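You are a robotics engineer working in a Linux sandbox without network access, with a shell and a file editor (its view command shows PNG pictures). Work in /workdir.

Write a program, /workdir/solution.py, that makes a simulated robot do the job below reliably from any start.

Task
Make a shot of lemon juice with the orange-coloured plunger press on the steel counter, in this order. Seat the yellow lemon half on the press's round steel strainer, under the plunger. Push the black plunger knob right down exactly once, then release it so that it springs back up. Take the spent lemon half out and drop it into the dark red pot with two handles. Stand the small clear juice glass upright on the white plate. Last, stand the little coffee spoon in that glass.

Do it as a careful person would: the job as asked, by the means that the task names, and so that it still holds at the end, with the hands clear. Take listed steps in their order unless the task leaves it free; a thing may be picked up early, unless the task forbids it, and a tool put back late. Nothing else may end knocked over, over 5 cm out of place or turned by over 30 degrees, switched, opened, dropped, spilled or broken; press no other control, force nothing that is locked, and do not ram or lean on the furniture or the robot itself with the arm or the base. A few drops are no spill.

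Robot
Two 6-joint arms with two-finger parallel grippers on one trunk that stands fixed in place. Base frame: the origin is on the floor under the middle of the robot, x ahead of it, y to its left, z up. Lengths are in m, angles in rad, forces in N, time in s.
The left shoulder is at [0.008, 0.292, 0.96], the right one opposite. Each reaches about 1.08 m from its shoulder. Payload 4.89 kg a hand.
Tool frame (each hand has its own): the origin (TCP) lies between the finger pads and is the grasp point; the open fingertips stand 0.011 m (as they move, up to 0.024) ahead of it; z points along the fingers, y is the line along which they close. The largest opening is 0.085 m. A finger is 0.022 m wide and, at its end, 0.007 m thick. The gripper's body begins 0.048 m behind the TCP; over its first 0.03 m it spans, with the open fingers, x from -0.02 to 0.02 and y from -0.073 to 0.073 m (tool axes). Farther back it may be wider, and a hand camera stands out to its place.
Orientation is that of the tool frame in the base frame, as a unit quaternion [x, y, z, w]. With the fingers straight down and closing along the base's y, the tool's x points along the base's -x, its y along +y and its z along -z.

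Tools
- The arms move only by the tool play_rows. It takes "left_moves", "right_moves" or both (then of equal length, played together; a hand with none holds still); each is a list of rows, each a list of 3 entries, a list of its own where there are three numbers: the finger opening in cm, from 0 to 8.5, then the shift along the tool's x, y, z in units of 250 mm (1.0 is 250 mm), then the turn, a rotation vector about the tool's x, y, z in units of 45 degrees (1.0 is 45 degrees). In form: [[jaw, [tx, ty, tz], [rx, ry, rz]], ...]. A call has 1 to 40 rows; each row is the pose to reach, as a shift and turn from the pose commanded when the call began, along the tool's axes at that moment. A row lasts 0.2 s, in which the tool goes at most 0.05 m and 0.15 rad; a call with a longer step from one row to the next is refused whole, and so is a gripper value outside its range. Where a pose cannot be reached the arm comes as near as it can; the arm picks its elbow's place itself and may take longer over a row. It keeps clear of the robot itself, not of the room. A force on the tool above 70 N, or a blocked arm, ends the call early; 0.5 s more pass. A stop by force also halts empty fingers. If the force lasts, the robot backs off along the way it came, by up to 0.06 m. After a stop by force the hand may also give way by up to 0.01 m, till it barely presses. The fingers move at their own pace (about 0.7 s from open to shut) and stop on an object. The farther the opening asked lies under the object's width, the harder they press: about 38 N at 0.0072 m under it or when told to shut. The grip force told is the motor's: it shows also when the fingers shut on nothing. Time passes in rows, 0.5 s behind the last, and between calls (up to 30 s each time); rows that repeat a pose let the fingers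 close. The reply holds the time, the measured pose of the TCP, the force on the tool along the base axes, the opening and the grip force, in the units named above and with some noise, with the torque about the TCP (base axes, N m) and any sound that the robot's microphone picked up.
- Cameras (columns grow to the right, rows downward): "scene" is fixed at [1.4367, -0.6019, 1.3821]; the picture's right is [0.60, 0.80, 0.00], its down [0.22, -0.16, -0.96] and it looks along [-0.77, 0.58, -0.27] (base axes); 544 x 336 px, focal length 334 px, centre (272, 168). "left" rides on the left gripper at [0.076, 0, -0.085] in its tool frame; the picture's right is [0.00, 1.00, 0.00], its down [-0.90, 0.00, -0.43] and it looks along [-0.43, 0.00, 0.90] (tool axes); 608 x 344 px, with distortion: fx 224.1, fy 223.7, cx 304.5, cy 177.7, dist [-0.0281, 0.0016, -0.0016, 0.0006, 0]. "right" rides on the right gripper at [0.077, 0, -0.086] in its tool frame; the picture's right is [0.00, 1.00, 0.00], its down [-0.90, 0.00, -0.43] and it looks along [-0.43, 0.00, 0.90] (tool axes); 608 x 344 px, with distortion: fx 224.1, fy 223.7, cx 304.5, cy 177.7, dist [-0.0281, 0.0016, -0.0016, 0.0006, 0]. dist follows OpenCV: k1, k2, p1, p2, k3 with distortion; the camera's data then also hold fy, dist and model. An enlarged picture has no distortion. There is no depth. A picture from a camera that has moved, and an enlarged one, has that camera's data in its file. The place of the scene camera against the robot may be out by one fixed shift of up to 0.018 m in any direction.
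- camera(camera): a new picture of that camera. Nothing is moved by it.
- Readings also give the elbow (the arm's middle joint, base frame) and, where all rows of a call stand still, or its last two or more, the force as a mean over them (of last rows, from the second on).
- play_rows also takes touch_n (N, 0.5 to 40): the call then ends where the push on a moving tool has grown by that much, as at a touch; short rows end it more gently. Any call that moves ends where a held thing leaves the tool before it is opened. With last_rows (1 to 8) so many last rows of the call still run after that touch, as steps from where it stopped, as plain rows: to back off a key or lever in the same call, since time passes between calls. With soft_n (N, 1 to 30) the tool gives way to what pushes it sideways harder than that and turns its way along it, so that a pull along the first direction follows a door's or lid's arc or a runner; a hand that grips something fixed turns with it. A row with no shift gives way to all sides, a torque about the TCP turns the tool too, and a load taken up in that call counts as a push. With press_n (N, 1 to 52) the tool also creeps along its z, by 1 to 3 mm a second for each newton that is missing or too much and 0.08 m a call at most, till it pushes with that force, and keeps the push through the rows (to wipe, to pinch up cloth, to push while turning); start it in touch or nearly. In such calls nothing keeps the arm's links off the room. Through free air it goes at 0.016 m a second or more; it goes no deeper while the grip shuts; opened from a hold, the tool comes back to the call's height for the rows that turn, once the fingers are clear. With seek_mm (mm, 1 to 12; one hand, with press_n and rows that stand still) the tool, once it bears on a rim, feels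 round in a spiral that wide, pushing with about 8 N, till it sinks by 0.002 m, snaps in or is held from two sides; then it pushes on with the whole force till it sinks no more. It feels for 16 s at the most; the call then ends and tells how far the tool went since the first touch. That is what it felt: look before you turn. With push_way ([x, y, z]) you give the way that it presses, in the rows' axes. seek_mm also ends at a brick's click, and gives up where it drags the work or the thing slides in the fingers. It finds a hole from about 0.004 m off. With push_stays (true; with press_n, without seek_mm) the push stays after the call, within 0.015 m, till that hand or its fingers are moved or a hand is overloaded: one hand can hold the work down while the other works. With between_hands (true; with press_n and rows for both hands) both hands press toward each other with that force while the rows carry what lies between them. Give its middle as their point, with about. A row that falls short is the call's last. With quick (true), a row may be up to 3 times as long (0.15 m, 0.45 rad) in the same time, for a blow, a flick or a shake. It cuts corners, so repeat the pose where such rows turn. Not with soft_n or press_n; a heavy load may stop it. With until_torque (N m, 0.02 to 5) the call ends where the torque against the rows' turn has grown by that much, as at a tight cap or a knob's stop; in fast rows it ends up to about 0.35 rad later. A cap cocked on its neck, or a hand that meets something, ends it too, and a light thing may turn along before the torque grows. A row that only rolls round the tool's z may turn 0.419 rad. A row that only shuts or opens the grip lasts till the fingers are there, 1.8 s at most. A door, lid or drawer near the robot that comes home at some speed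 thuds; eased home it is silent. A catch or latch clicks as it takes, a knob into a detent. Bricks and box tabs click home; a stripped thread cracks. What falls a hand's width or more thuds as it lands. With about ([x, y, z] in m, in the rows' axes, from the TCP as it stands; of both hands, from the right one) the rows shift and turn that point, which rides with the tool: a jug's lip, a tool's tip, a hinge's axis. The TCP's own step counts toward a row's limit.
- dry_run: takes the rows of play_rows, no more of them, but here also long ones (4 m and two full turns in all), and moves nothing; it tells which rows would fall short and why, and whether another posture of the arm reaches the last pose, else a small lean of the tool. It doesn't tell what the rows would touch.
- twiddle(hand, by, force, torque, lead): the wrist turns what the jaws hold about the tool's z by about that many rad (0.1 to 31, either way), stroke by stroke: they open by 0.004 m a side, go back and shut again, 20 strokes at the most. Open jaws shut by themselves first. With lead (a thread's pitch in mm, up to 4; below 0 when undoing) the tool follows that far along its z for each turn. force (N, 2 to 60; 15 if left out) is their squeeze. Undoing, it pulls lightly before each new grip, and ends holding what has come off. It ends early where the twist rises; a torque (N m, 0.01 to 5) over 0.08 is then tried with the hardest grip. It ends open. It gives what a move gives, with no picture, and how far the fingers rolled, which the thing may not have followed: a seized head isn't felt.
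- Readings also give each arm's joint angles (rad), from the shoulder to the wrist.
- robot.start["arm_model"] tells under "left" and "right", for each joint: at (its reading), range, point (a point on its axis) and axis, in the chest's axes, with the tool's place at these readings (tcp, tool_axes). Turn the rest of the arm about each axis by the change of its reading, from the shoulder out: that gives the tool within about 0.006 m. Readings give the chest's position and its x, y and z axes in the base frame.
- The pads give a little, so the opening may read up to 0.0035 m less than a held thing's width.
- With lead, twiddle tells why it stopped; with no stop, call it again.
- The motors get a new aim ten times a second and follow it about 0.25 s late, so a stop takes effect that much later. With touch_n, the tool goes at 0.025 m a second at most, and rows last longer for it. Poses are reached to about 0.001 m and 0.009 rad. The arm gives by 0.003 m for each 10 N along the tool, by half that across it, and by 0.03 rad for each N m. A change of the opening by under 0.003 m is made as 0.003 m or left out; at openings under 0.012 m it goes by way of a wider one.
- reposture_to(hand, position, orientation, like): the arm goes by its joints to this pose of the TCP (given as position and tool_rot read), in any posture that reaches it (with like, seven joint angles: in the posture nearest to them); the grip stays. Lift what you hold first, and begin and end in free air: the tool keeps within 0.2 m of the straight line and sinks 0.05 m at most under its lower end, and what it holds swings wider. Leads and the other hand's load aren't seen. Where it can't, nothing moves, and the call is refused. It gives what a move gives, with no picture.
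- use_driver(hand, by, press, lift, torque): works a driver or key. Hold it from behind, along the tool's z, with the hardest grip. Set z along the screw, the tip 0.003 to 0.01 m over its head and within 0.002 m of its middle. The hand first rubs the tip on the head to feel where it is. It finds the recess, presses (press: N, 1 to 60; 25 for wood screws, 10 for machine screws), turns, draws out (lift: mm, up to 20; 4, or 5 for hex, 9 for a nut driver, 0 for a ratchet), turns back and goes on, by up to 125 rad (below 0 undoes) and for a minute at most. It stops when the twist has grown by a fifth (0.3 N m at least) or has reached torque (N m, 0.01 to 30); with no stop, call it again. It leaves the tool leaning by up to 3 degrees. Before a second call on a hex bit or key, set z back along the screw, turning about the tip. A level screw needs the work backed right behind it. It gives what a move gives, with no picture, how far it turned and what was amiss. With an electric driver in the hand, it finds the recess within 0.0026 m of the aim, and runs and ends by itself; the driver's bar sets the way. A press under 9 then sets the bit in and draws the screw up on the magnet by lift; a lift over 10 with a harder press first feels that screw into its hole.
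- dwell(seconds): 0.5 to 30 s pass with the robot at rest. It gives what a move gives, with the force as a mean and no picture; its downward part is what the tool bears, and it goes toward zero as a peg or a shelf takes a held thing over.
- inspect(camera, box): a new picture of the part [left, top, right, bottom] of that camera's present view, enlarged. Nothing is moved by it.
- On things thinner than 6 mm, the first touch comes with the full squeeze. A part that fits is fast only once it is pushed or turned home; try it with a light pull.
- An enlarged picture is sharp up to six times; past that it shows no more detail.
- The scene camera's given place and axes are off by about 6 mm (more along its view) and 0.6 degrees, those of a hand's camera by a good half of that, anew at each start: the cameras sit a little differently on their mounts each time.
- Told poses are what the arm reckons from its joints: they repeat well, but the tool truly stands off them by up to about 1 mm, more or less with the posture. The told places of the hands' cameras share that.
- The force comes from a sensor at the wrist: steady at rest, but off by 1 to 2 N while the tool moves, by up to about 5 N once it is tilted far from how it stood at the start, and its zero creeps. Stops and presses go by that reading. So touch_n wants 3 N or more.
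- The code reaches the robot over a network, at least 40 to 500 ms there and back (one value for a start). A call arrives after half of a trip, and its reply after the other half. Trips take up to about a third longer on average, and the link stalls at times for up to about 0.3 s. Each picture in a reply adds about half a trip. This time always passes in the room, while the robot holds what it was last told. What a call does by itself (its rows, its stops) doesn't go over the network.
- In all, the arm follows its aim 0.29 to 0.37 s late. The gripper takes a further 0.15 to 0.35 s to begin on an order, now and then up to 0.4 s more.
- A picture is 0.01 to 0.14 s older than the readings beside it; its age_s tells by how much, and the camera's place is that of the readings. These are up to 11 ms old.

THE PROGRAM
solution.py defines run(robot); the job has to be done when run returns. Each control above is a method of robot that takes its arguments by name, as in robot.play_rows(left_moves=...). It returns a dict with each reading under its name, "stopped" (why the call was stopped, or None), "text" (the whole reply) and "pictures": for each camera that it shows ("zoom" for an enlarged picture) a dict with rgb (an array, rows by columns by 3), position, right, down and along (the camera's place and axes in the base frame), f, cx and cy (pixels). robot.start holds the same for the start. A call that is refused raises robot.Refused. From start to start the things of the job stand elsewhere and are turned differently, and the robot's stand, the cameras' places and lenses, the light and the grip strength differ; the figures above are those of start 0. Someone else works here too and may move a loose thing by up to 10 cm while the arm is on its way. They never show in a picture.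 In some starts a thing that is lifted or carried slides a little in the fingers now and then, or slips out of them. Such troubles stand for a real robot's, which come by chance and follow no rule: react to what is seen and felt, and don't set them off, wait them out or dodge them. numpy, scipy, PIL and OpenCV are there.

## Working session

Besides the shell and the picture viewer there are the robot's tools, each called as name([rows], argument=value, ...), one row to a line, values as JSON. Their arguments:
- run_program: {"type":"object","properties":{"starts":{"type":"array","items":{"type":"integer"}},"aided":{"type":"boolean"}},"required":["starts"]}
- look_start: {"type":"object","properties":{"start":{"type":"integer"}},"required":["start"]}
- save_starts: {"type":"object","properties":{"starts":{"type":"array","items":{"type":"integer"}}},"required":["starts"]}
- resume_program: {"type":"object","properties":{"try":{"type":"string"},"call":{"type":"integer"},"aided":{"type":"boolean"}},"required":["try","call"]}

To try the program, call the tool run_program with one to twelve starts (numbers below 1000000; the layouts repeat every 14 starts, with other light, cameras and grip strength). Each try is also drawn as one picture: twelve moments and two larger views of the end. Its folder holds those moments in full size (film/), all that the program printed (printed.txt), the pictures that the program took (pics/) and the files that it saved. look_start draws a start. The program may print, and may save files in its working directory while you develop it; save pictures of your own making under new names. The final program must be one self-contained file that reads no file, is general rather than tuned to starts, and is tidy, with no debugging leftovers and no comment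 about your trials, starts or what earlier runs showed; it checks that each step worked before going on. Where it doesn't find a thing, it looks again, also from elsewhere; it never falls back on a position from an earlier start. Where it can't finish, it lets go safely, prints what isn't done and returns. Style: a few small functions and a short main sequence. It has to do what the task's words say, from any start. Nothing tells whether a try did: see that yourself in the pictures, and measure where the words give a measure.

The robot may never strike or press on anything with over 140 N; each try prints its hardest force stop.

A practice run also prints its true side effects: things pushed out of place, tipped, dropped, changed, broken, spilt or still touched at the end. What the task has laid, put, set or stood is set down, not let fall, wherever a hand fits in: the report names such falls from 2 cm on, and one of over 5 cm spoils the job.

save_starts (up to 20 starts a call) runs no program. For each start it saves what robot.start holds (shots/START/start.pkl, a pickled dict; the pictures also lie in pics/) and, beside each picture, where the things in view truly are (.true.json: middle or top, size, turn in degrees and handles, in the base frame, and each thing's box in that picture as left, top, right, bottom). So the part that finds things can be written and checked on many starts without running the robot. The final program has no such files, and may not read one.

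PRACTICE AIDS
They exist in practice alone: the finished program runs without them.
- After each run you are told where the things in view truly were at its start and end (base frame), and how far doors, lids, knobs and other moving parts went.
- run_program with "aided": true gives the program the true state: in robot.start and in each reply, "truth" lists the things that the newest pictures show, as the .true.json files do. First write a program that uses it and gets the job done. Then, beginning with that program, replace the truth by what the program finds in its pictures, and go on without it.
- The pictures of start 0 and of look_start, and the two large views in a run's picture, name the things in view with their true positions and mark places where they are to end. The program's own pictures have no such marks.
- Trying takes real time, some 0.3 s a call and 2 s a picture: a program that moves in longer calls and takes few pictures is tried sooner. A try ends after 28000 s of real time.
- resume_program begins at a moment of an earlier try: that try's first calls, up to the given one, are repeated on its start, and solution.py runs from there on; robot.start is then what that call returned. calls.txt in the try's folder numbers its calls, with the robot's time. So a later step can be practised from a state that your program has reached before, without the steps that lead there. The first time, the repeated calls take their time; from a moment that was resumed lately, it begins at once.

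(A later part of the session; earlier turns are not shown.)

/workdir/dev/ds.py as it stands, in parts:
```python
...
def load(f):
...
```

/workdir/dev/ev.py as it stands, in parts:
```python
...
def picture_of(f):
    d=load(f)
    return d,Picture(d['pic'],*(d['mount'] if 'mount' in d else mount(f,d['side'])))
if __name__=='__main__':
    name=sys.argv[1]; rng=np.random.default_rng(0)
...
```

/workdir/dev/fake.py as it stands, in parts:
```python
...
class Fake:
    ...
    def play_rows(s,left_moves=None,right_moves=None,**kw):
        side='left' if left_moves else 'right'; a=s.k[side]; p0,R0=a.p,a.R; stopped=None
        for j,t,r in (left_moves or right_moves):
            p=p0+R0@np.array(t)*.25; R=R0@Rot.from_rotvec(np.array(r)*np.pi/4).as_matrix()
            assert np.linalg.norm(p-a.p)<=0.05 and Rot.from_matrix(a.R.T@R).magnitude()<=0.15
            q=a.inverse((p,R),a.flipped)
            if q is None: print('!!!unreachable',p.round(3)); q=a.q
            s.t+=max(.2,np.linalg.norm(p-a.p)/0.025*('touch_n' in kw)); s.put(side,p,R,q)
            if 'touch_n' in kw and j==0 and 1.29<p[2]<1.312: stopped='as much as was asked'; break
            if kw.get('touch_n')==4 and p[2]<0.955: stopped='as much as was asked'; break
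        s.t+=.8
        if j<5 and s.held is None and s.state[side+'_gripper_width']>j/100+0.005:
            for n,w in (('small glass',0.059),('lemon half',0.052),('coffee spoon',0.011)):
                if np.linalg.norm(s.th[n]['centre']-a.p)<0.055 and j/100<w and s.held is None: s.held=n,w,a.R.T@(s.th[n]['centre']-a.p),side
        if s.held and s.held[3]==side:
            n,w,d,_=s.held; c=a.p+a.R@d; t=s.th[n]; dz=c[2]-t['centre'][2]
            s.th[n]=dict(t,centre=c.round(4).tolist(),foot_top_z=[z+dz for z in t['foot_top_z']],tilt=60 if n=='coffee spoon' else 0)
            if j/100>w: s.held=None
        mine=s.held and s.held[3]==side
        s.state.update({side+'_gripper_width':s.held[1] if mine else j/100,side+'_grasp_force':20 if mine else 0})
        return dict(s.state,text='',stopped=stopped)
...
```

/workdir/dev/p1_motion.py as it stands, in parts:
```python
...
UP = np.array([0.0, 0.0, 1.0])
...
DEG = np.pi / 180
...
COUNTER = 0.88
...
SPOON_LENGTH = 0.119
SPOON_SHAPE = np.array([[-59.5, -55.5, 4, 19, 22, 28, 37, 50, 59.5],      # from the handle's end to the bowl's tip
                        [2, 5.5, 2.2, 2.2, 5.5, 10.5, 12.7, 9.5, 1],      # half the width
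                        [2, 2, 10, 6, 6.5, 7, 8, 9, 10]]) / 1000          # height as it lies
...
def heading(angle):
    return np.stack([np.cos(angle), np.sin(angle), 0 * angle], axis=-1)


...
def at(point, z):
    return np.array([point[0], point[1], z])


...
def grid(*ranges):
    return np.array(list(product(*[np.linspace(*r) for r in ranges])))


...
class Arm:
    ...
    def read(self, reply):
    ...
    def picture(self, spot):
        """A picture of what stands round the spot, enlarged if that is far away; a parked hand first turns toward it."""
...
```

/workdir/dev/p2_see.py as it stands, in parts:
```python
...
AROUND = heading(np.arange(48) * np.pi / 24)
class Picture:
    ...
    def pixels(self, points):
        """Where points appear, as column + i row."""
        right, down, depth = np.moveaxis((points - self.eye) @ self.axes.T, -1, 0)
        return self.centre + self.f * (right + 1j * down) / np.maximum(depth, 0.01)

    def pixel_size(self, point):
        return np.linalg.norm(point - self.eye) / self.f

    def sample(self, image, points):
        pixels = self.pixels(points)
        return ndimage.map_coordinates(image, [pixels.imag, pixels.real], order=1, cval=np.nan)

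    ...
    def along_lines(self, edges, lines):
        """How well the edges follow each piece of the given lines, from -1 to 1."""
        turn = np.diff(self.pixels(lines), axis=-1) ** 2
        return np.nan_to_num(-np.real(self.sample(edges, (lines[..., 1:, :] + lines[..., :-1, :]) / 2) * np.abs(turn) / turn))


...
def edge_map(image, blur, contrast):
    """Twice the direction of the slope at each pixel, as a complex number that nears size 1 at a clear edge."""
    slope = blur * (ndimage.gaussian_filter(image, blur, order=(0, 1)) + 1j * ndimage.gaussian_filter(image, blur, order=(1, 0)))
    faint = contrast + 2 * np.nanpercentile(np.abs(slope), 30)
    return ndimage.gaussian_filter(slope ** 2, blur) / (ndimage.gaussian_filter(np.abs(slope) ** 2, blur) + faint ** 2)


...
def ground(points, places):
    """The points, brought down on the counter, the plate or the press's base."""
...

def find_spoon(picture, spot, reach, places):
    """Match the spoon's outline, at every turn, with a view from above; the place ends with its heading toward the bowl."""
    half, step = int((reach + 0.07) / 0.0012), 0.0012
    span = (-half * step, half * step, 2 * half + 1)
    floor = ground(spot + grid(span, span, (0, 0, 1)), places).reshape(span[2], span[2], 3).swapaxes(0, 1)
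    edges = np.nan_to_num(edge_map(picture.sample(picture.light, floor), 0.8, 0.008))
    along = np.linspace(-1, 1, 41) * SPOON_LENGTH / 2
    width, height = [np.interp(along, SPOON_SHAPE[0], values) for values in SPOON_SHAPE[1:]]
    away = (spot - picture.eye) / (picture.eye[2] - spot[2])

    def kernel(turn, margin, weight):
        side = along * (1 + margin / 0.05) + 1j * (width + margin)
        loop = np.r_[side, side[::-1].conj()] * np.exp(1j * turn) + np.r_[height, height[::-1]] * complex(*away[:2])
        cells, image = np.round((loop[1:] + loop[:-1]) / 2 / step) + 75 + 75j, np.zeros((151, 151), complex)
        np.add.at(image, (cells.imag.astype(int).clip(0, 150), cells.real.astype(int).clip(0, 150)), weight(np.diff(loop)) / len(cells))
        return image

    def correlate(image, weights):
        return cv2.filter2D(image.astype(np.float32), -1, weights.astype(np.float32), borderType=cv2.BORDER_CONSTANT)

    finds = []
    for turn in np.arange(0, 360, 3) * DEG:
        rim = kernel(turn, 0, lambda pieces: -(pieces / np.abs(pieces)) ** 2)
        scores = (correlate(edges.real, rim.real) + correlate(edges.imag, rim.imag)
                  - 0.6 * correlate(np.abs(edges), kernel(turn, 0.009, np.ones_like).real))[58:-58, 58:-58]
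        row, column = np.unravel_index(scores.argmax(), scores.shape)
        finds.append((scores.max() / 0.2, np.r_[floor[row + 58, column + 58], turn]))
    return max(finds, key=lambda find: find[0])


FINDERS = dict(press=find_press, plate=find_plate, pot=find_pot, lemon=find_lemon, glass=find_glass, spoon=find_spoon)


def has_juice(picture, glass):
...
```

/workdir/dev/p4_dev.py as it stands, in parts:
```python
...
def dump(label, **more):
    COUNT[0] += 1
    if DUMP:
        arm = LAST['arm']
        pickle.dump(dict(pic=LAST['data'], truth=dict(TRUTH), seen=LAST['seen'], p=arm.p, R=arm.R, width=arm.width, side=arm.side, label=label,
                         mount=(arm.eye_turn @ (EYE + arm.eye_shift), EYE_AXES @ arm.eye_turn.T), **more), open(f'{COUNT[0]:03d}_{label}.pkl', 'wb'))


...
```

View /tmp/a.png

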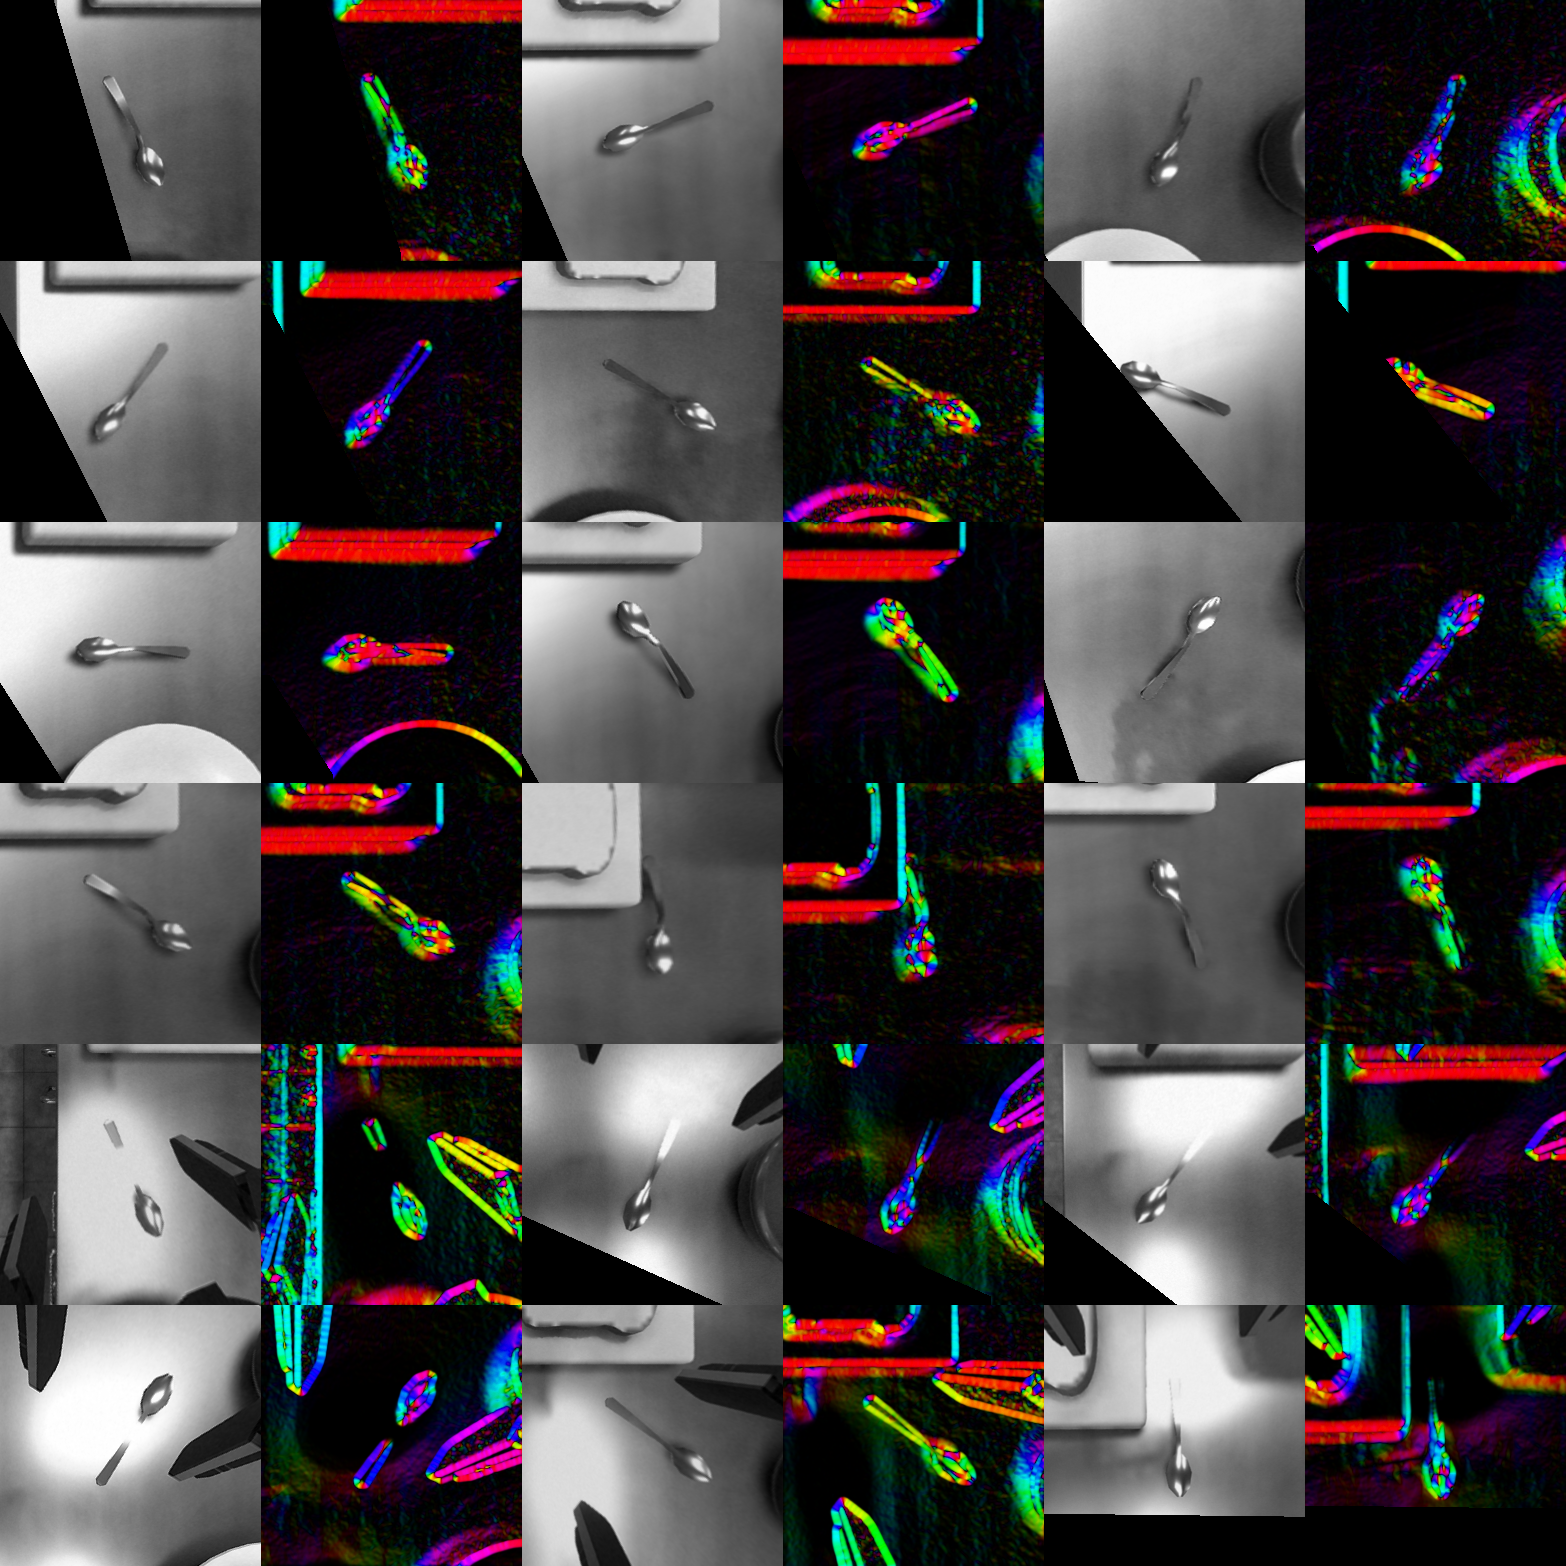

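```bash
cd /workdir && cat > dev/sp2.py <<'E'
import sys; sys.path.insert(0,'dev')
from ev import *
import warnings; warnings.filterwarnings('ignore')
BOWL=0.04
def outline_of(poses, margin=0.0, n=31):
    along = np.linspace(-1, 1, n) * SPOON_LENGTH / 2
    width, height = [np.interp(along, SPOON_SHAPE[0], v) for v in SPOON_SHAPE[1:]]
    loop = np.r_[along*(1+margin/0.0595) - BOWL + 1j*(width+margin), (along*(1+margin/0.0595) - BOWL - 1j*(width+margin))[::-1]]
    loop = np.r_[loop, loop[:1]] * np.exp(1j*poses[:, 3:])
    h = np.r_[height, height[::-1], height[:1]]
    return poses[:, None, :3] + np.stack([loop.real, loop.imag, h + 0*loop.real], axis=-1)
def cands(picture, spot, reach, places, K=6):
    edges = edge_map(picture.light, max(0.8, 0.0008 / picture.pixel_size(spot)), 0.02)
    busy = np.abs(edges)
    span = (-reach-0.04, reach+0.04, int(2*(reach+0.04)/0.004)+1)
    spots = ground(spot + grid(span, span, (0, 0, 1)), places) + 0.007*UP
    disc = np.vstack([r*AROUND[::k] for r,k in ((0.003,12),(0.007,6),(0.011,4))])
    inner = np.nan_to_num(picture.sample(edges, spots[:, None] + disc))
    ring = np.sort(np.nan_to_num(picture.sample(busy, spots[:, None] + 0.03*AROUND), nan=0.3), axis=1)
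    glitter = np.abs(inner).mean(axis=1) - 0.5*np.abs(inner.mean(axis=1)) - ring[:, :-5].mean(axis=1)
    g = glitter.reshape(span[2], span[2])
    peaks = np.flatnonzero(g == ndimage.maximum_filter(g, 7))
    peaks = peaks[np.argsort(-glitter[peaks])[:K]]
    out = []
    fine = edge_map(picture.light, max(0.8, 0.0006 / picture.pixel_size(spot)), 0.008)
    for i in peaks:
        pose = np.r_[spots[i] - 0.007*UP, 0]
        for far, n, turn, m, e in ((0.006, 7, np.pi, 121, edges), (0.003, 7, 0.07, 9, fine), (0.0006, 5, 0.012, 5, fine)):
            poses = pose + grid((-far, far, n), (-far, far, n), (0, 0, 1), (-turn, turn, m))
            s = picture.along_lines(e, outline_of(poses))
            pose = poses[np.argmax(s.mean(axis=1))]
        s = picture.along_lines(fine, outline_of(pose[None]))[0]
        o = np.nan_to_num(picture.sample(busy, outline_of(pose[None], 0.016)[0]), nan=0.3)
        L = picture.sample(picture.light, spots[i] + disc); Lr = picture.sample(picture.light, spots[i] + 0.03*AROUND)
        sat = np.nanmean(picture.sample(picture.saturation, spots[i] + disc))
        feats = dict(glit=glitter[i], busy=np.abs(inner[i]).mean(), coh=np.abs(inner[i].mean()), ring=ring[i,:-5].mean(), h1=s[:19].mean(), h2=s[42:].mean(), b1=s[20:30].mean(), b2=s[31:41].mean(), out=o.mean(),
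                     hi=np.nanmax(L), std=np.nanstd(L), bg=np.nanmedian(Lr), bgstd=np.nanstd(Lr), sat=sat, all=s.mean())
        out.append((np.r_[pose[:3] - BOWL*heading(pose[3]), pose[3]], feats))
    return out
if __name__=='__main__':
    rows=[]
    for f in sys.argv[2:]:
        d,pic=picture_of(f); t=d['P']['spoon']; t0=time.time()
        for pose,fe in cands(pic,d['spot'],d['reach'],d['places']):
            e=(pose-t)[:3]; dy=((pose[3]-t[3])/DEG+180)%360-180
            bowl=np.linalg.norm(e+BOWL*(heading(pose[3])-heading(t[3])))
            rows.append(dict(f=f,pose=pose,err=e*1000,dy=dy,good=bowl<0.02,**fe))
            if bowl<0.02: print(f[9:],(e[:2]*1000).round(1),round(dy),' '.join(f'{k}={v:.2f}' for k,v in fe.items()),'%.1fs'%(time.time()-t0))
    pickle.dump(rows,open(sys.argv[1],'wb'))
E
python dev/sp2.py /tmp/sp.pkl runs/020_start*/*_spoon.pkl; python - <<'E'
import pickle,numpy as np
R=pickle.load(open('/tmp/sp.pkl','rb'))
bad=sorted([r for r in R if not r['good']],key=lambda r:-r['glit']-r['all'])[:20]
for r in bad: print(r['f'][9:],r['pose'].round(2),' '.join(f'{k}={v:.2f}' for k,v in r.items() if k not in('f','pose','err','dy','good')))
E
```

```text
start14/026_spoon.pkl [-1.  -0.5] -1 glit=0.47 busy=0.74 coh=0.44 ring=0.04 h1=0.81 h2=0.78 b1=0.70 b2=0.67 out=0.05 hi=5.48 std=0.46 bg=4.64 bgstd=0.07 sat=0.05 all=0.75 0.8s
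start14/027_spoon.pkl [ 3.3 -0.1] 3 glit=0.41 busy=0.66 coh=0.32 ring=0.09 h1=0.11 h2=0.12 b1=0.84 b2=0.66 out=0.19 hi=5.57 std=0.39 bg=4.84 bgstd=0.23 sat=0.08 all=0.34 1.0s
start14/031_spoon.pkl [-0.1 -0.3] 0 glit=0.50 busy=0.66 coh=0.23 ring=0.05 h1=0.33 h2=0.36 b1=0.85 b2=0.72 out=0.02 hi=5.43 std=0.36 bg=5.32 bgstd=0.20 sat=0.08 all=0.51 0.6s
start14/031_spoon.pkl [-0.8 -1.9] -1 glit=0.47 busy=0.72 coh=0.45 ring=0.03 h1=0.37 h2=0.35 b1=0.88 b2=0.79 out=0.02 hi=5.43 std=0.38 bg=5.41 bgstd=0.09 sat=0.07 all=0.53 0.6s
start15/026_spoon.pkl [-5.3 -0.3] -2 glit=0.55 busy=0.67 coh=0.13 ring=0.05 h1=0.89 h2=0.67 b1=0.63 b2=0.69 out=0.04 hi=4.87 std=0.22 bg=4.91 bgstd=0.15 sat=0.05 all=0.73 1.0s
start15/031_spoon.pkl [ 0.1 -0.5] 1 glit=0.47 busy=0.77 coh=0.39 ring=0.11 h1=0.94 h2=0.86 b1=0.74 b2=0.73 out=0.15 hi=5.57 std=0.40 bg=4.89 bgstd=0.18 sat=0.04 all=0.84 1.1s
start16/026_spoon.pkl [-0.5  2.2] -1 glit=0.48 busy=0.70 coh=0.29 ring=0.08 h1=0.55 h2=0.62 b1=0.64 b2=0.61 out=0.06 hi=5.57 std=0.47 bg=4.54 bgstd=0.09 sat=0.06 all=0.59 1.1s
start16/027_spoon.pkl [-2.6  2.2] -1 glit=0.51 busy=0.76 coh=0.35 ring=0.07 h1=0.66 h2=0.82 b1=0.76 b2=0.53 out=0.08 hi=5.58 std=0.41 bg=4.54 bgstd=0.09 sat=0.06 all=0.71 1.1s
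start16/031_spoon.pkl [-0.8  1.3] 0 glit=0.39 busy=0.59 coh=0.26 ring=0.07 h1=0.59 h2=0.63 b1=0.79 b2=0.61 out=0.06 hi=5.54 std=0.43 bg=4.92 bgstd=0.34 sat=0.03 all=0.65 1.0s
start17/026_spoon.pkl [-8.1  6.1] 1 glit=0.45 busy=0.70 coh=0.41 ring=0.04 h1=0.68 h2=0.80 b1=0.73 b2=0.54 out=0.03 hi=5.52 std=0.39 bg=4.96 bgstd=0.12 sat=0.06 all=0.70 0.9s
start17/027_spoon.pkl [-9.7  5. ] 1 glit=0.43 busy=0.67 coh=0.28 ring=0.10 h1=0.74 h2=0.77 b1=0.74 b2=0.34 out=0.07 hi=5.56 std=0.45 bg=4.85 bgstd=0.14 sat=0.05 all=0.69 1.1s
start17/031_spoon.pkl [-1.3  0.5] -1 glit=0.46 busy=0.74 coh=0.46 ring=0.05 h1=0.38 h2=0.45 b1=0.69 b2=0.68 out=0.05 hi=5.54 std=0.45 bg=5.00 bgstd=0.16 sat=0.09 all=0.50 0.6s
start18/026_spoon.pkl [2.7 2.2] 0 glit=0.52 busy=0.67 coh=0.06 ring=0.12 h1=0.56 h2=0.78 b1=0.68 b2=0.67 out=0.11 hi=5.54 std=0.43 bg=4.50 bgstd=0.12 sat=0.07 all=0.66 0.7s
start18/027_spoon.pkl [-0.8  1.2] 1 glit=0.47 busy=0.62 coh=0.09 ring=0.11 h1=0.40 h2=0.36 b1=0.46 b2=0.68 out=0.16 hi=5.57 std=0.43 bg=4.60 bgstd=0.11 sat=0.06 all=0.44 0.6s
start18/031_spoon.pkl [-0.5 -1.2] -1 glit=0.54 busy=0.72 coh=0.20 ring=0.08 h1=0.89 h2=0.68 b1=0.41 b2=0.60 out=0.08 hi=5.57 std=0.43 bg=4.65 bgstd=0.12 sat=0.05 all=0.65 1.0s
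start19/026_spoon.pkl [-1. -0.] 0 glit=0.43 busy=0.73 coh=0.33 ring=0.14 h1=0.91 h2=0.76 b1=0.49 b2=0.69 out=0.07 hi=5.57 std=0.41 bg=5.53 bgstd=0.14 sat=0.08 all=0.75 1.1s
start19/031_spoon.pkl [-1.1 -1.4] 0 glit=0.50 busy=0.83 coh=0.48 ring=0.09 h1=0.94 h2=0.94 b1=0.59 b2=0.77 out=0.10 hi=5.58 std=0.33 bg=4.86 bgstd=0.19 sat=0.06 all=0.85 1.1s
start20/026_spoon.pkl [-10.4   1.8] -4 glit=0.57 busy=0.63 coh=0.02 ring=0.04 h1=0.81 h2=0.60 b1=0.49 b2=0.66 out=0.03 hi=5.36 std=0.39 bg=5.33 bgstd=0.16 sat=0.05 all=0.66 1.0s
start20/027_spoon.pkl [-7.7  1. ] -4 glit=0.48 busy=0.70 coh=0.32 ring=0.06 h1=0.79 h2=0.54 b1=0.39 b2=0.60 out=0.04 hi=5.03 std=0.26 bg=5.13 bgstd=0.16 sat=0.08 all=0.61 1.0s
start20/031_spoon.pkl [-0.3  0.5] 1 glit=0.46 busy=0.73 coh=0.37 ring=0.09 h1=0.96 h2=0.77 b1=0.67 b2=0.75 out=0.10 hi=5.57 std=0.39 bg=5.06 bgstd=0.18 sat=0.05 all=0.81 0.9s
start21/026_spoon.pkl [-1.   0.3] 1 glit=0.47 busy=0.80 coh=0.56 ring=0.06 h1=0.89 h2=0.88 b1=0.60 b2=0.78 out=0.19 hi=5.50 std=0.40 bg=5.11 bgstd=0.15 sat=0.05 all=0.81 0.8s
start21/031_spoon.pkl [0.6 0.2] 1 glit=0.46 busy=0.81 coh=0.56 ring=0.08 h1=0.96 h2=0.93 b1=0.78 b2=0.70 out=0.09 hi=5.52 std=0.46 bg=4.82 bgstd=0.21 sat=0.03 all=0.87 0.6s
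start23/026_spoon.pkl [ 1.7 -3.7] 1 glit=0.47 busy=0.78 coh=0.49 ring=0.07 h1=0.57 h2=0.75 b1=0.68 b2=0.79 out=0.09 hi=5.58 std=0.35 bg=4.83 bgstd=0.08 sat=0.07 all=0.69 0.7s
start23/027_spoon.pkl [ 2.  -5.5] 6 glit=0.45 busy=0.78 coh=0.52 ring=0.07 h1=0.79 h2=0.68 b1=0.54 b2=0.60 out=0.10 hi=5.58 std=0.42 bg=4.81 bgstd=0.14 sat=0.08 all=0.68 0.6s
start23/031_spoon.pkl [ 1.  -2.6] 0 glit=0.56 busy=0.70 coh=0.18 ring=0.06 h1=0.52 h2=0.52 b1=0.73 b2=0.87 out=0.05 hi=5.57 std=0.50 bg=5.46 bgstd=0.21 sat=0.08 all=0.61 0.7s
start23/031_spoon.pkl [-0.7  0.5] 0 glit=0.52 busy=0.72 coh=0.33 ring=0.04 h1=0.58 h2=0.59 b1=0.80 b2=0.88 out=0.04 hi=5.58 std=0.39 bg=5.55 bgstd=0.21 sat=0.09 all=0.67 0.7s
start24/026_spoon.pkl [3.  1.7] 1 glit=0.46 busy=0.75 coh=0.31 ring=0.13 h1=0.77 h2=0.76 b1=0.68 b2=0.53 out=0.16 hi=5.39 std=0.35 bg=4.46 bgstd=0.09 sat=0.06 all=0.70 0.8s
start24/027_spoon.pkl [-0.5  0.5] 0 glit=0.49 busy=0.72 coh=0.38 ring=0.05 h1=0.86 h2=0.66 b1=0.63 b2=0.58 out=0.13 hi=5.51 std=0.39 bg=4.56 bgstd=0.06 sat=0.06 all=0.68 0.7s
start24/031_spoon.pkl [0.5 0.7] 0 glit=0.53 busy=0.74 coh=0.23 ring=0.09 h1=0.90 h2=0.81 b1=0.71 b2=0.47 out=0.08 hi=5.44 std=0.43 bg=4.61 bgstd=0.14 sat=0.05 all=0.74 0.6s
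start26/026_spoon.pkl [-2.5  0.9] -3 glit=0.53 busy=0.69 coh=0.15 ring=0.09 h1=0.82 h2=0.62 b1=0.69 b2=0.59 out=0.22 hi=5.49 std=0.45 bg=4.51 bgstd=0.05 sat=0.09 all=0.69 0.7s
start26/031_spoon.pkl [2.  2.6] 0 glit=0.44 busy=0.68 coh=0.36 ring=0.06 h1=0.55 h2=0.34 b1=0.69 b2=0.72 out=0.07 hi=5.52 std=0.40 bg=5.04 bgstd=0.25 sat=0.03 all=0.53 0.8s
start27/026_spoon.pkl [-2.9  1.7] 6 glit=0.51 busy=0.76 coh=0.35 ring=0.08 h1=0.72 h2=0.65 b1=0.63 b2=0.80 out=0.09 hi=5.57 std=0.49 bg=4.60 bgstd=0.05 sat=0.06 all=0.69 0.7s
start27/031_spoon.pkl [-0.1 -0.6] -1 glit=0.47 busy=0.72 coh=0.38 ring=0.05 h1=0.76 h2=0.73 b1=0.79 b2=0.71 out=0.09 hi=5.58 std=0.40 bg=4.90 bgstd=0.19 sat=0.03 all=0.74 0.7s
start19/026_spoon.pkl [ 0.62 -0.63  0.88 -3.12] glit=0.52 busy=0.85 coh=0.37 ring=0.14 h1=0.93 h2=0.78 b1=0.27 b2=0.56 out=0.15 hi=5.38 std=0.38 bg=5.56 bgstd=0.39 sat=0.08 all=0.72
start15/026_spoon.pkl [ 0.63 -0.53  0.88 -3.13] glit=0.58 busy=0.86 coh=0.31 ring=0.13 h1=0.95 h2=0.80 b1=-0.07 b2=0.46 out=0.08 hi=5.35 std=0.51 bg=5.51 bgstd=0.37 sat=0.07 all=0.65
start19/026_spoon.pkl [ 0.7  -0.63  0.88 -0.05] glit=0.44 busy=0.81 coh=0.55 ring=0.10 h1=0.88 h2=0.81 b1=0.79 b2=0.49 out=0.10 hi=5.31 std=0.41 bg=5.29 bgstd=0.30 sat=0.05 all=0.76
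start27/026_spoon.pkl [ 0.72 -0.53  0.88  1.58] glit=0.46 busy=0.79 coh=0.29 ring=0.18 h1=0.88 h2=0.85 b1=0.58 b2=0.26 out=0.28 hi=5.10 std=0.28 bg=5.00 bgstd=0.36 sat=0.06 all=0.72
start21/026_spoon.pkl [ 0.8  -0.63  0.88  0.01] glit=0.42 busy=0.81 coh=0.59 ring=0.10 h1=0.89 h2=0.82 b1=0.71 b2=0.46 out=0.05 hi=5.05 std=0.32 bg=5.06 bgstd=0.27 sat=0.04 all=0.76
start19/029_spoon.pkl [0.92 0.3  0.88 2.01] glit=0.45 busy=0.83 coh=0.29 ring=0.23 h1=0.80 h2=0.90 b1=0.36 b2=0.48 out=0.36 hi=5.27 std=0.49 bg=4.00 bgstd=0.39 sat=0.28 all=0.71
start26/026_spoon.pkl [ 0.71 -0.52  0.88  1.56] glit=0.44 busy=0.75 coh=0.28 ring=0.18 h1=0.88 h2=0.85 b1=0.54 b2=0.31 out=0.26 hi=5.03 std=0.29 bg=4.90 bgstd=0.35 sat=0.08 all=0.72
start14/026_spoon.pkl [ 0.67 -0.58  0.88  1.66] glit=0.48 busy=0.79 coh=0.32 ring=0.15 h1=0.84 h2=0.81 b1=0.46 b2=0.27 out=0.13 hi=5.22 std=0.43 bg=5.21 bgstd=0.40 sat=0.05 all=0.67
start23/026_spoon.pkl [ 0.62 -0.59  0.88  1.59] glit=0.52 busy=0.79 coh=0.31 ring=0.12 h1=0.86 h2=0.83 b1=0.51 b2=-0.16 out=0.06 hi=5.56 std=0.43 bg=5.56 bgstd=0.36 sat=0.08 all=0.63
start23/027_spoon.pkl [ 0.92 -0.03  0.89  3.01] glit=0.49 busy=0.66 coh=0.06 ring=0.15 h1=0.84 h2=0.88 b1=0.41 b2=0.08 out=0.18 hi=4.71 std=0.23 bg=4.69 bgstd=0.48 sat=0.58 all=0.66
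start16/026_spoon.pkl [ 0.8  -0.62  0.88 -0.02] glit=0.40 busy=0.75 coh=0.50 ring=0.10 h1=0.86 h2=0.81 b1=0.76 b2=0.48 out=0.06 hi=5.09 std=0.33 bg=5.09 bgstd=0.28 sat=0.04 all=0.74
start15/026_spoon.pkl [ 0.71 -0.53  0.88 -0.01] glit=0.40 busy=0.81 coh=0.60 ring=0.11 h1=0.91 h2=0.83 b1=0.60 b2=0.37 out=0.04 hi=5.30 std=0.42 bg=5.03 bgstd=0.30 sat=0.05 all=0.74
start21/026_spoon.pkl [ 0.72 -0.63  0.88 -3.13] glit=0.47 busy=0.85 coh=0.41 ring=0.18 h1=0.95 h2=0.78 b1=0.01 b2=0.51 out=0.13 hi=5.24 std=0.39 bg=5.53 bgstd=0.42 sat=0.05 all=0.67
start17/026_spoon.pkl [ 0.75 -0.58  0.88 -0.04] glit=0.41 busy=0.75 coh=0.51 ring=0.09 h1=0.86 h2=0.81 b1=0.71 b2=0.39 out=0.05 hi=5.12 std=0.34 bg=5.10 bgstd=0.27 sat=0.05 all=0.72
start24/026_spoon.pkl [ 0.72 -0.63  0.88  1.68] glit=0.42 busy=0.82 coh=0.44 ring=0.18 h1=0.86 h2=0.83 b1=0.54 b2=0.30 out=0.18 hi=5.17 std=0.39 bg=5.29 bgstd=0.43 sat=0.08 all=0.70
start20/026_spoon.pkl [ 0.85 -0.68  0.88  0.01] glit=0.39 busy=0.71 coh=0.40 ring=0.11 h1=0.89 h2=0.81 b1=0.65 b2=0.35 out=0.13 hi=5.09 std=0.32 bg=5.10 bgstd=0.28 sat=0.04 all=0.73
start15/029_spoon.pkl [0.88 0.56 0.88 2.48] glit=0.43 busy=0.84 coh=0.42 ring=0.19 h1=0.79 h2=0.88 b1=0.67 b2=0.13 out=0.08 hi=4.90 std=0.47 bg=3.89 bgstd=0.38 sat=0.25 all=0.68
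start17/031_spoon.pkl [ 0.75 -0.58  0.88 -0.04] glit=0.38 busy=0.77 coh=0.52 ring=0.13 h1=0.88 h2=0.75 b1=0.77 b2=0.48 out=0.24 hi=5.22 std=0.36 bg=5.26 bgstd=0.30 sat=0.05 all=0.73
start15/029_spoon.pkl [ 0.78  0.31  0.88 -0.3 ] glit=0.56 busy=0.87 coh=0.26 ring=0.19 h1=0.83 h2=0.88 b1=0.22 b2=-0.24 out=0.26 hi=5.11 std=0.44 bg=3.87 bgstd=0.34 sat=0.26 all=0.55
start24/026_spoon.pkl [ 0.85 -0.58  0.88 -0.03] glit=0.41 busy=0.74 coh=0.48 ring=0.09 h1=0.83 h2=0.83 b1=0.57 b2=0.38 out=0.05 hi=5.16 std=0.33 bg=4.77 bgstd=0.31 sat=0.05 all=0.70
```

```bash
cd /workdir && python - <<'E'
s=open('dev/sp2.py').read()
s=s.replace("    out = []\n","    out = []\n    strong = np.abs(edge_map(picture.light, max(0.8, 0.0008 / picture.pixel_size(spot)), 0.05))\n")
s=s.replace("        out.append(","""        for m in (7,10,14):
            loop=outline_of(pose[None], m/1000, 121)[0]
            a=np.nan_to_num(picture.sample(strong,loop))
            cap=picture.sample(strong, pose[:3]+0.008*UP+np.array([heading(pose[3]+b)*(0.0195+m/1000)*np.cos(0) for b in (0,)]))
            b=np.linspace(-2.4,2.4,61)
            el=((0.0195+m/1000)*np.cos(b)+1j*(0.0127+m/1000)*np.sin(b))*np.exp(1j*pose[3])
            e=np.nan_to_num(picture.sample(strong,pose[:3]+np.c_[el.real,el.imag,0.008+0*b]))
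            feats[f'bm{m}']=e.max(); feats[f'ba{m}']=e.mean(); feats[f'la{m}']=a.mean()
            l=picture.sample(picture.light,loop); feats[f'tv{m}']=np.nanmax(np.abs(l[4:]-l[:-4]))
        feats['sin']=np.nanmean(picture.sample(strong, pose[:3]+0.008*UP+disc))
        out.append(""")
s=s.replace("            if bowl<0.02: print","            if 0: print")
open('dev/sp2.py','w').write(s)
E
python dev/sp2.py /tmp/sp.pkl runs/020_start*/*_spoon.pkl runs/020_start*/00[3-6]_press.pkl ; cat > dev/sp3.py <<'E'
import pickle,numpy as np
R=pickle.load(open('/tmp/sp.pkl','rb'))
keys=[k for k in R[0] if k not in('f','pose','err','dy','good')]
for r in R: r['bmin']=min(r['b1'],r['b2']); r['hmin']=min(r['h1'],r['h2'])
keys+=['bmin','hmin']
G=[r for r in R if r['good']]; B=[r for r in R if not r['good'] and r['glit']>.3 and r['all']>.35]
print(len(G),len(B))
for k in keys:
    print(k.ljust(6),np.nanpercentile([r[k] for r in G],[0,3,10,50,90,97,100]).round(2),np.nanpercentile([r[k] for r in B],[0,3,10,50,90,97,100]).round(2))
E
python dev/sp3.py
```

```text
50 335
glit   [0.31 0.38 0.43 0.47 0.54 0.56 0.57] [0.3  0.31 0.31 0.36 0.47 0.53 0.6 ]
busy   [0.59 0.63 0.66 0.72 0.78 0.81 0.83] [0.41 0.49 0.57 0.69 0.81 0.86 0.88]
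coh    [0.02 0.07 0.13 0.34 0.48 0.56 0.56] [0.01 0.04 0.08 0.31 0.61 0.69 0.86]
ring   [0.03 0.04 0.04 0.07 0.12 0.14 0.14] [0.03 0.05 0.07 0.14 0.23 0.28 0.35]
h1     [0.11 0.27 0.39 0.74 0.91 0.95 0.96] [0.24 0.33 0.48 0.73 0.88 0.91 0.95]
h2     [0.12 0.3  0.36 0.68 0.84 0.91 0.94] [0.13 0.27 0.38 0.68 0.83 0.85 0.92]
b1     [0.36 0.4  0.49 0.68 0.79 0.85 0.88] [-0.33 -0.22 -0.15  0.26  0.65  0.75  0.84]
b2     [0.34 0.41 0.53 0.66 0.78 0.84 0.88] [-0.46 -0.31 -0.16  0.21  0.57  0.72  0.82]
out    [0.02 0.03 0.04 0.09 0.19 0.22 0.22] [0.03 0.05 0.1  0.21 0.33 0.38 0.47]
hi     [4.87 5.18 5.42 5.56 5.58 5.58 5.58] [3.94 4.36 4.57 5.17 5.51 5.57 5.58]
std    [0.22 0.29 0.34 0.41 0.46 0.48 0.5 ] [0.16 0.18 0.2  0.38 0.58 0.68 0.81]
bg     [4.46 4.47 4.51 4.83 5.32 5.5  5.55] [3.25 3.57 3.95 4.56 5.43 5.55 5.58]
bgstd  [0.05 0.05 0.07 0.13 0.21 0.24 0.34] [0.08 0.13 0.17 0.3  0.55 0.72 0.98]
sat    [0.03 0.03 0.04 0.06 0.08 0.09 0.09] [0.02 0.04 0.05 0.27 0.63 0.68 0.88]
all    [0.34 0.4  0.53 0.68 0.79 0.85 0.87] [0.35 0.36 0.38 0.5  0.68 0.73 0.77]
bm7    [0.01 0.02 0.05 0.59 0.76 0.81 0.83] [0.05 0.37 0.68 0.88 0.96 0.97 0.99]
ba7    [0.   0.   0.01 0.09 0.2  0.25 0.28] [0.01 0.03 0.08 0.16 0.3  0.37 0.5 ]
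la7    [0.02 0.02 0.03 0.12 0.21 0.26 0.29] [0.03 0.08 0.11 0.22 0.38 0.44 0.58]
tv7    [0.06 0.13 0.18 0.28 0.53 0.76 0.85] [0.12 0.37 0.51 0.92 1.72 1.96 2.8 ]
bm10   [0.01 0.02 0.03 0.22 0.65 0.72 0.74] [0.03 0.31 0.62 0.88 0.96 0.97 0.98]
ba10   [0.   0.01 0.01 0.04 0.16 0.2  0.23] [0.01 0.03 0.06 0.13 0.24 0.3  0.43]
la10   [0.   0.01 0.01 0.08 0.15 0.21 0.22] [0.02 0.05 0.08 0.18 0.31 0.35 0.43]
tv10   [0.08 0.11 0.14 0.2  0.57 0.77 0.83] [0.08 0.35 0.48 0.91 1.69 1.95 2.45]
bm14   [0.01 0.02 0.03 0.1  0.39 0.48 0.56] [0.03 0.12 0.54 0.87 0.96 0.97 0.99]
ba14   [0.   0.   0.01 0.02 0.08 0.1  0.12] [0.01 0.02 0.04 0.11 0.21 0.26 0.41]
la14   [0.   0.01 0.01 0.03 0.09 0.15 0.16] [0.   0.02 0.06 0.13 0.24 0.29 0.33]
tv14   [0.08 0.08 0.1  0.19 0.46 0.65 0.85] [0.06 0.33 0.49 0.92 1.62 1.94 2.37]
sin    [0.45 0.46 0.49 0.58 0.66 0.68 0.7 ] [0.09 0.2  0.28 0.43 0.64 0.72 0.79]
bmin   [0.34 0.35 0.46 0.61 0.72 0.76 0.8 ] [-0.46 -0.32 -0.22  0.    0.36  0.48  0.7 ]
hmin   [0.11 0.27 0.36 0.66 0.81 0.91 0.94] [0.13 0.25 0.33 0.62 0.8  0.83 0.89]
```

```bash
cd /workdir && cat > dev/sp4.py <<'E'
import sys; sys.path.insert(0,'dev')
from ev import *
import warnings; warnings.filterwarnings('ignore')
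SRC='''
def find_spoon(picture, spot, reach, places):
    """The bowl glitters alone on calm steel; the outline then gives the bowl's place and the heading from the handle to it."""
    blur = max(0.8, 0.0007 / picture.pixel_size(spot))
    edges, glitter = edge_map(picture.light, blur, 0.01), np.abs(edge_map(picture.light, blur, 0.05))
    along = np.linspace(SPOON_SHAPE[0, 0], SPOON_SHAPE[0, -1], 31)
    width, height = [np.interp(along, SPOON_SHAPE[0], values) for values in SPOON_SHAPE[1:]]

    def mean_round(image, spots, *radii):
        rings = [picture.sample(image, spots[:, None] + r * AROUND[::2] + 0.007 * UP) for r in radii]
        return np.nan_to_num(np.mean(rings, axis=(0, 2)))

    def sides(poses):
        flat = (along + [[1j], [-1j]] * width) * np.exp(1j * poses[:, 3, None, None])
        return picture.along_lines(edges, poses[:, None, None, :3] + np.stack([flat.real, flat.imag, height + 0 * flat.real], axis=-1))

    span = (-reach, reach, int(reach / 0.002))
    spots = ground(spot + grid(span, span, (0, 0, 1)), places)
    alone = (mean_round(glitter, spots, 0.005, 0.01) - 2 * mean_round(glitter, spots, 0.032)
             - 2 * np.maximum(mean_round(picture.saturation, spots, 0.01) - 0.15, 0))
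    finds = []
    for _ in range(4):
        pose = np.r_[spots[alone.argmax()], 0]
        lone, alone = alone.max(), np.where(np.linalg.norm(spots - pose[:3], axis=1) < 0.025, -1, alone)
        for far, turn, turns in ((0.006, np.pi, 121), (0.003, 0.07, 9), (0.0009, 0.012, 5)):
            poses = pose + grid((-far, far, 7), (-far, far, 7), (0, 0, 1), (-turn, turn, turns))
            pose = poses[sides(poses).mean(axis=(1, 2)).argmax()]
        fit, = sides(pose[None])
        rim = pose[:3] + 0.007 * UP + 0.032 * heading(pose[3] + np.linspace(-2.4, 2.4, 100))
        crossed = np.nan_to_num(picture.sample(glitter, rim)).max()
        finds.append((pose, dict(lone=lone, bowl=fit[:, 20:].mean(axis=1).min(), handle=fit[:, :20].mean(axis=1).min(), crossed=crossed)))
    return finds
'''
SPOON_SHAPE=SPOON_SHAPE.copy(); SPOON_SHAPE[0]-=0.04
exec(SRC)
if __name__=='__main__':
    rows=[]
    for f in sys.argv[2:]:
        d,pic=picture_of(f); t=d['P'].get('spoon')
        if t is None or 'spot' not in d: continue
        if d['truth']['coffee spoon'].get('tilt',0)>10: continue
        t=t+np.r_[0.04*heading(t[3]),0]
        for k,(pose,fe) in enumerate(find_spoon(pic,at(d['spot'],COUNTER),max(0.2,d.get('reach',0.2)) if d['label']!='spoon' else d['reach'],d.get('places',{}))):
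            e=(pose-t)[:3]; dy=((pose[3]-t[3])/DEG+180)%360-180
            rows.append(dict(f=f,pose=pose,err=e*1000,dy=dy,k=k,good=np.linalg.norm(e)<0.02,**fe))
    pickle.dump(rows,open(sys.argv[1],'wb'))
E
time python dev/sp4.py /tmp/sp.pkl runs/020_start*/*_spoon.pkl runs/020_start*/00[3-6]_press.pkl runs/020_start*/02[0-5]*.pkl runs/020_start*/016*.pkl; cat > dev/sp3.py <<'E'
import pickle,numpy as np
R=pickle.load(open('/tmp/sp.pkl','rb'))
keys=['lone','bowl','handle','crossed']
G=[r for r in R if r['good']]; B=[r for r in R if not r['good']]
print(len(G),len(B), np.bincount([r['k'] for r in G]))
for k in keys:
    print(k.ljust(6),np.nanpercentile([r[k] for r in G],[0,3,10,50,90,97,100]).round(2),np.nanpercentile([r[k] for r in B],[0,3,10,50,90,97,100]).round(2))
from scipy.optimize import minimize
X=np.array([[r[k] for k in keys]+[1] for r in R]); y=np.array([r['good'] for r in R])*2-1
w=minimize(lambda w:np.logaddexp(0,-y*(X@w)).sum()+0.02*w[:-1]@w[:-1],np.zeros(5)).x; print(w)
for r in R: r['s']=r['lone']+r['bowl']+0.5*r['handle']-0.5*r['crossed']
for r in sorted(G,key=lambda r:r['s'])[:10]+sorted(B,key=lambda r:-r['s'])[:10]+sorted(G,key=lambda r:-abs(r['dy']))[:4]: print(r['good'],r['f'][9:],r['pose'].round(2),round(r['dy']),' '.join(f'{k}={r[k]:.2f}' for k in keys+['s']))
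E
python dev/sp3.py
```

```text
63 705 [40 13  9  1]
lone   [0.27 0.41 0.49 0.55 0.62 0.65 0.69] [0.17 0.24 0.28 0.39 0.53 0.65 0.74]
bowl   [-0.01  0.29  0.34  0.57  0.67  0.7   0.8 ] [-0.36 -0.15 -0.05  0.05  0.47  0.57  0.69]
handle [0.1  0.14 0.39 0.67 0.77 0.86 0.93] [0.   0.22 0.35 0.65 0.86 0.89 0.92]
crossed [0.01 0.02 0.03 0.08 0.22 0.47 0.79] [0.01 0.04 0.6  0.92 0.96 0.98 0.99]
[ 4.82284707  7.12886865  0.13958722 -6.18247761 -4.44982071]
True start16/031_spoon.pkl [ 0.85 -0.43  0.88  2.07] 4 lone=0.34 bowl=-0.01 handle=0.66 crossed=0.07 s=0.62
True start14/004_press.pkl [ 0.72 -0.39  0.88 -1.89] -175 lone=0.62 bowl=0.38 handle=0.15 crossed=0.79 s=0.68
True start26/031_spoon.pkl [ 0.95 -0.44  0.88  1.57] 1 lone=0.27 bowl=0.42 handle=0.22 crossed=0.14 s=0.73
True start14/027_spoon.pkl [ 0.73 -0.37  0.88 -2.04] 176 lone=0.58 bowl=0.60 handle=0.10 crossed=0.69 s=0.89
True start14/023_lemon.pkl [ 0.72 -0.38  0.88 -1.93] -178 lone=0.60 bowl=0.30 handle=0.14 crossed=0.08 s=0.93
True start17/023_lemon.pkl [ 0.67 -0.44  0.88  2.26] 1 lone=0.42 bowl=0.23 handle=0.72 crossed=0.03 s=0.99
True start17/027_spoon.pkl [ 0.67 -0.44  0.88  2.25] 1 lone=0.44 bowl=0.30 handle=0.75 crossed=0.03 s=1.10
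True start27/004_press.pkl [ 0.87 -0.42  0.88 -2.04] -1 lone=0.60 bowl=0.31 handle=0.57 crossed=0.06 s=1.16
True start17/026_spoon.pkl [ 0.67 -0.44  0.88  2.24] 0 lone=0.50 bowl=0.35 handle=0.75 crossed=0.05 s=1.20
True start20/022_lemon.pkl [ 0.79 -0.58  0.88  3.14] 0 lone=0.49 bowl=0.44 handle=0.79 crossed=0.20 s=1.22
False start21/026_spoon.pkl [ 0.86 -0.51  0.88  1.06] -168 lone=0.66 bowl=0.67 handle=0.62 crossed=0.04 s=1.63
False start21/022_lemon.pkl [ 0.86 -0.51  0.88  1.06] -168 lone=0.66 bowl=0.65 handle=0.62 crossed=0.04 s=1.61
False start21/003_press.pkl [ 0.86 -0.51  0.88  1.08] -167 lone=0.61 bowl=0.69 handle=0.56 crossed=0.05 s=1.55
False start20/031_spoon.pkl [ 0.76 -0.68  0.88  3.15] 0 lone=0.53 bowl=0.53 handle=0.82 crossed=0.06 s=1.44
False start15/031_spoon.pkl [ 0.61 -0.53  0.88 -3.15] 20 lone=0.43 bowl=0.58 handle=0.86 crossed=0.02 s=1.43
False start19/031_spoon.pkl [ 0.59 -0.63  0.88 -3.11] -19 lone=0.46 bowl=0.51 handle=0.70 crossed=0.03 s=1.30
False start24/022_lemon.pkl [ 0.86 -0.53  0.88 -2.69] 168 lone=0.55 bowl=0.47 handle=0.50 crossed=0.03 s=1.26
False start24/026_spoon.pkl [ 0.86 -0.53  0.88 -2.69] 168 lone=0.54 bowl=0.45 handle=0.51 crossed=0.04 s=1.22
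False start24/026_spoon.pkl [ 0.72 -0.76  0.88 -1.68] -134 lone=0.71 bowl=0.54 handle=0.86 crossed=0.95 s=1.20
False start24/022_lemon.pkl [ 0.72 -0.76  0.88 -1.69] -135 lone=0.72 bowl=0.53 handle=0.85 crossed=0.95 s=1.20
True start14/023_lemon.pkl [ 0.72 -0.38  0.88 -1.93] -178 lone=0.60 bowl=0.30 handle=0.14 crossed=0.08 s=0.93
True start14/027_spoon.pkl [ 0.73 -0.37  0.88 -2.04] 176 lone=0.58 bowl=0.60 handle=0.10 crossed=0.69 s=0.89
True start14/004_press.pkl [ 0.72 -0.39  0.88 -1.89] -175 lone=0.62 bowl=0.38 handle=0.15 crossed=0.79 s=0.68
True start23/004_press.pkl [ 0.81 -0.4   0.88 -0.89] 7 lone=0.51 bowl=0.54 handle=0.63 crossed=0.13 s=1.30
real	2m3.167s
user	1m55.941s
sys	0m7.384s
```

```bash
cd /workdir && cat > dev/sp5.py <<'E'
import sys; sys.path.insert(0,'dev')
from sp4 import *
R=pickle.load(open('/tmp/sp.pkl','rb'))
tiles=[]
for f in sys.argv[1:]:
    f='runs/020_start'+f+'.pkl'
    d,pic=picture_of(f); im=cv2.resize(d['pic']['rgb'][...,::-1],(608,344)).copy()
    for r in R:
        if r['f']==f:
            p=r['pose']; a=pic.pixels(p[:3]); b=pic.pixels(p[:3]-0.1*heading(p[3]))
            c=(0,255,0) if r['good'] else (0,0,255)
            cv2.circle(im,(int(a.real),int(a.imag)),3,c,1); cv2.circle(im,(int(b.real),int(b.imag)),1,c,1)
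            cv2.putText(im,'%.2f %.2f %.2f %.2f'%(r['lone'],r['bowl'],r['handle'],r['crossed']),(int(a.real)-60,int(a.imag)+30),0,0.4,c,1)
    tiles.append(im)
while len(tiles)%3: tiles.append(tiles[0]*0)
cv2.imwrite('/tmp/a.png',np.vstack([np.hstack(tiles[i:i+3]) for i in range(0,len(tiles),3)]))
E
python dev/sp5.py 21/026_spoon 20/031_spoon 15/031_spoon 24/026_spoon 16/031_spoon 26/031_spoon 14/027_spoon 17/026_spoon 19/031_spoon
```

```text
(no output)
```

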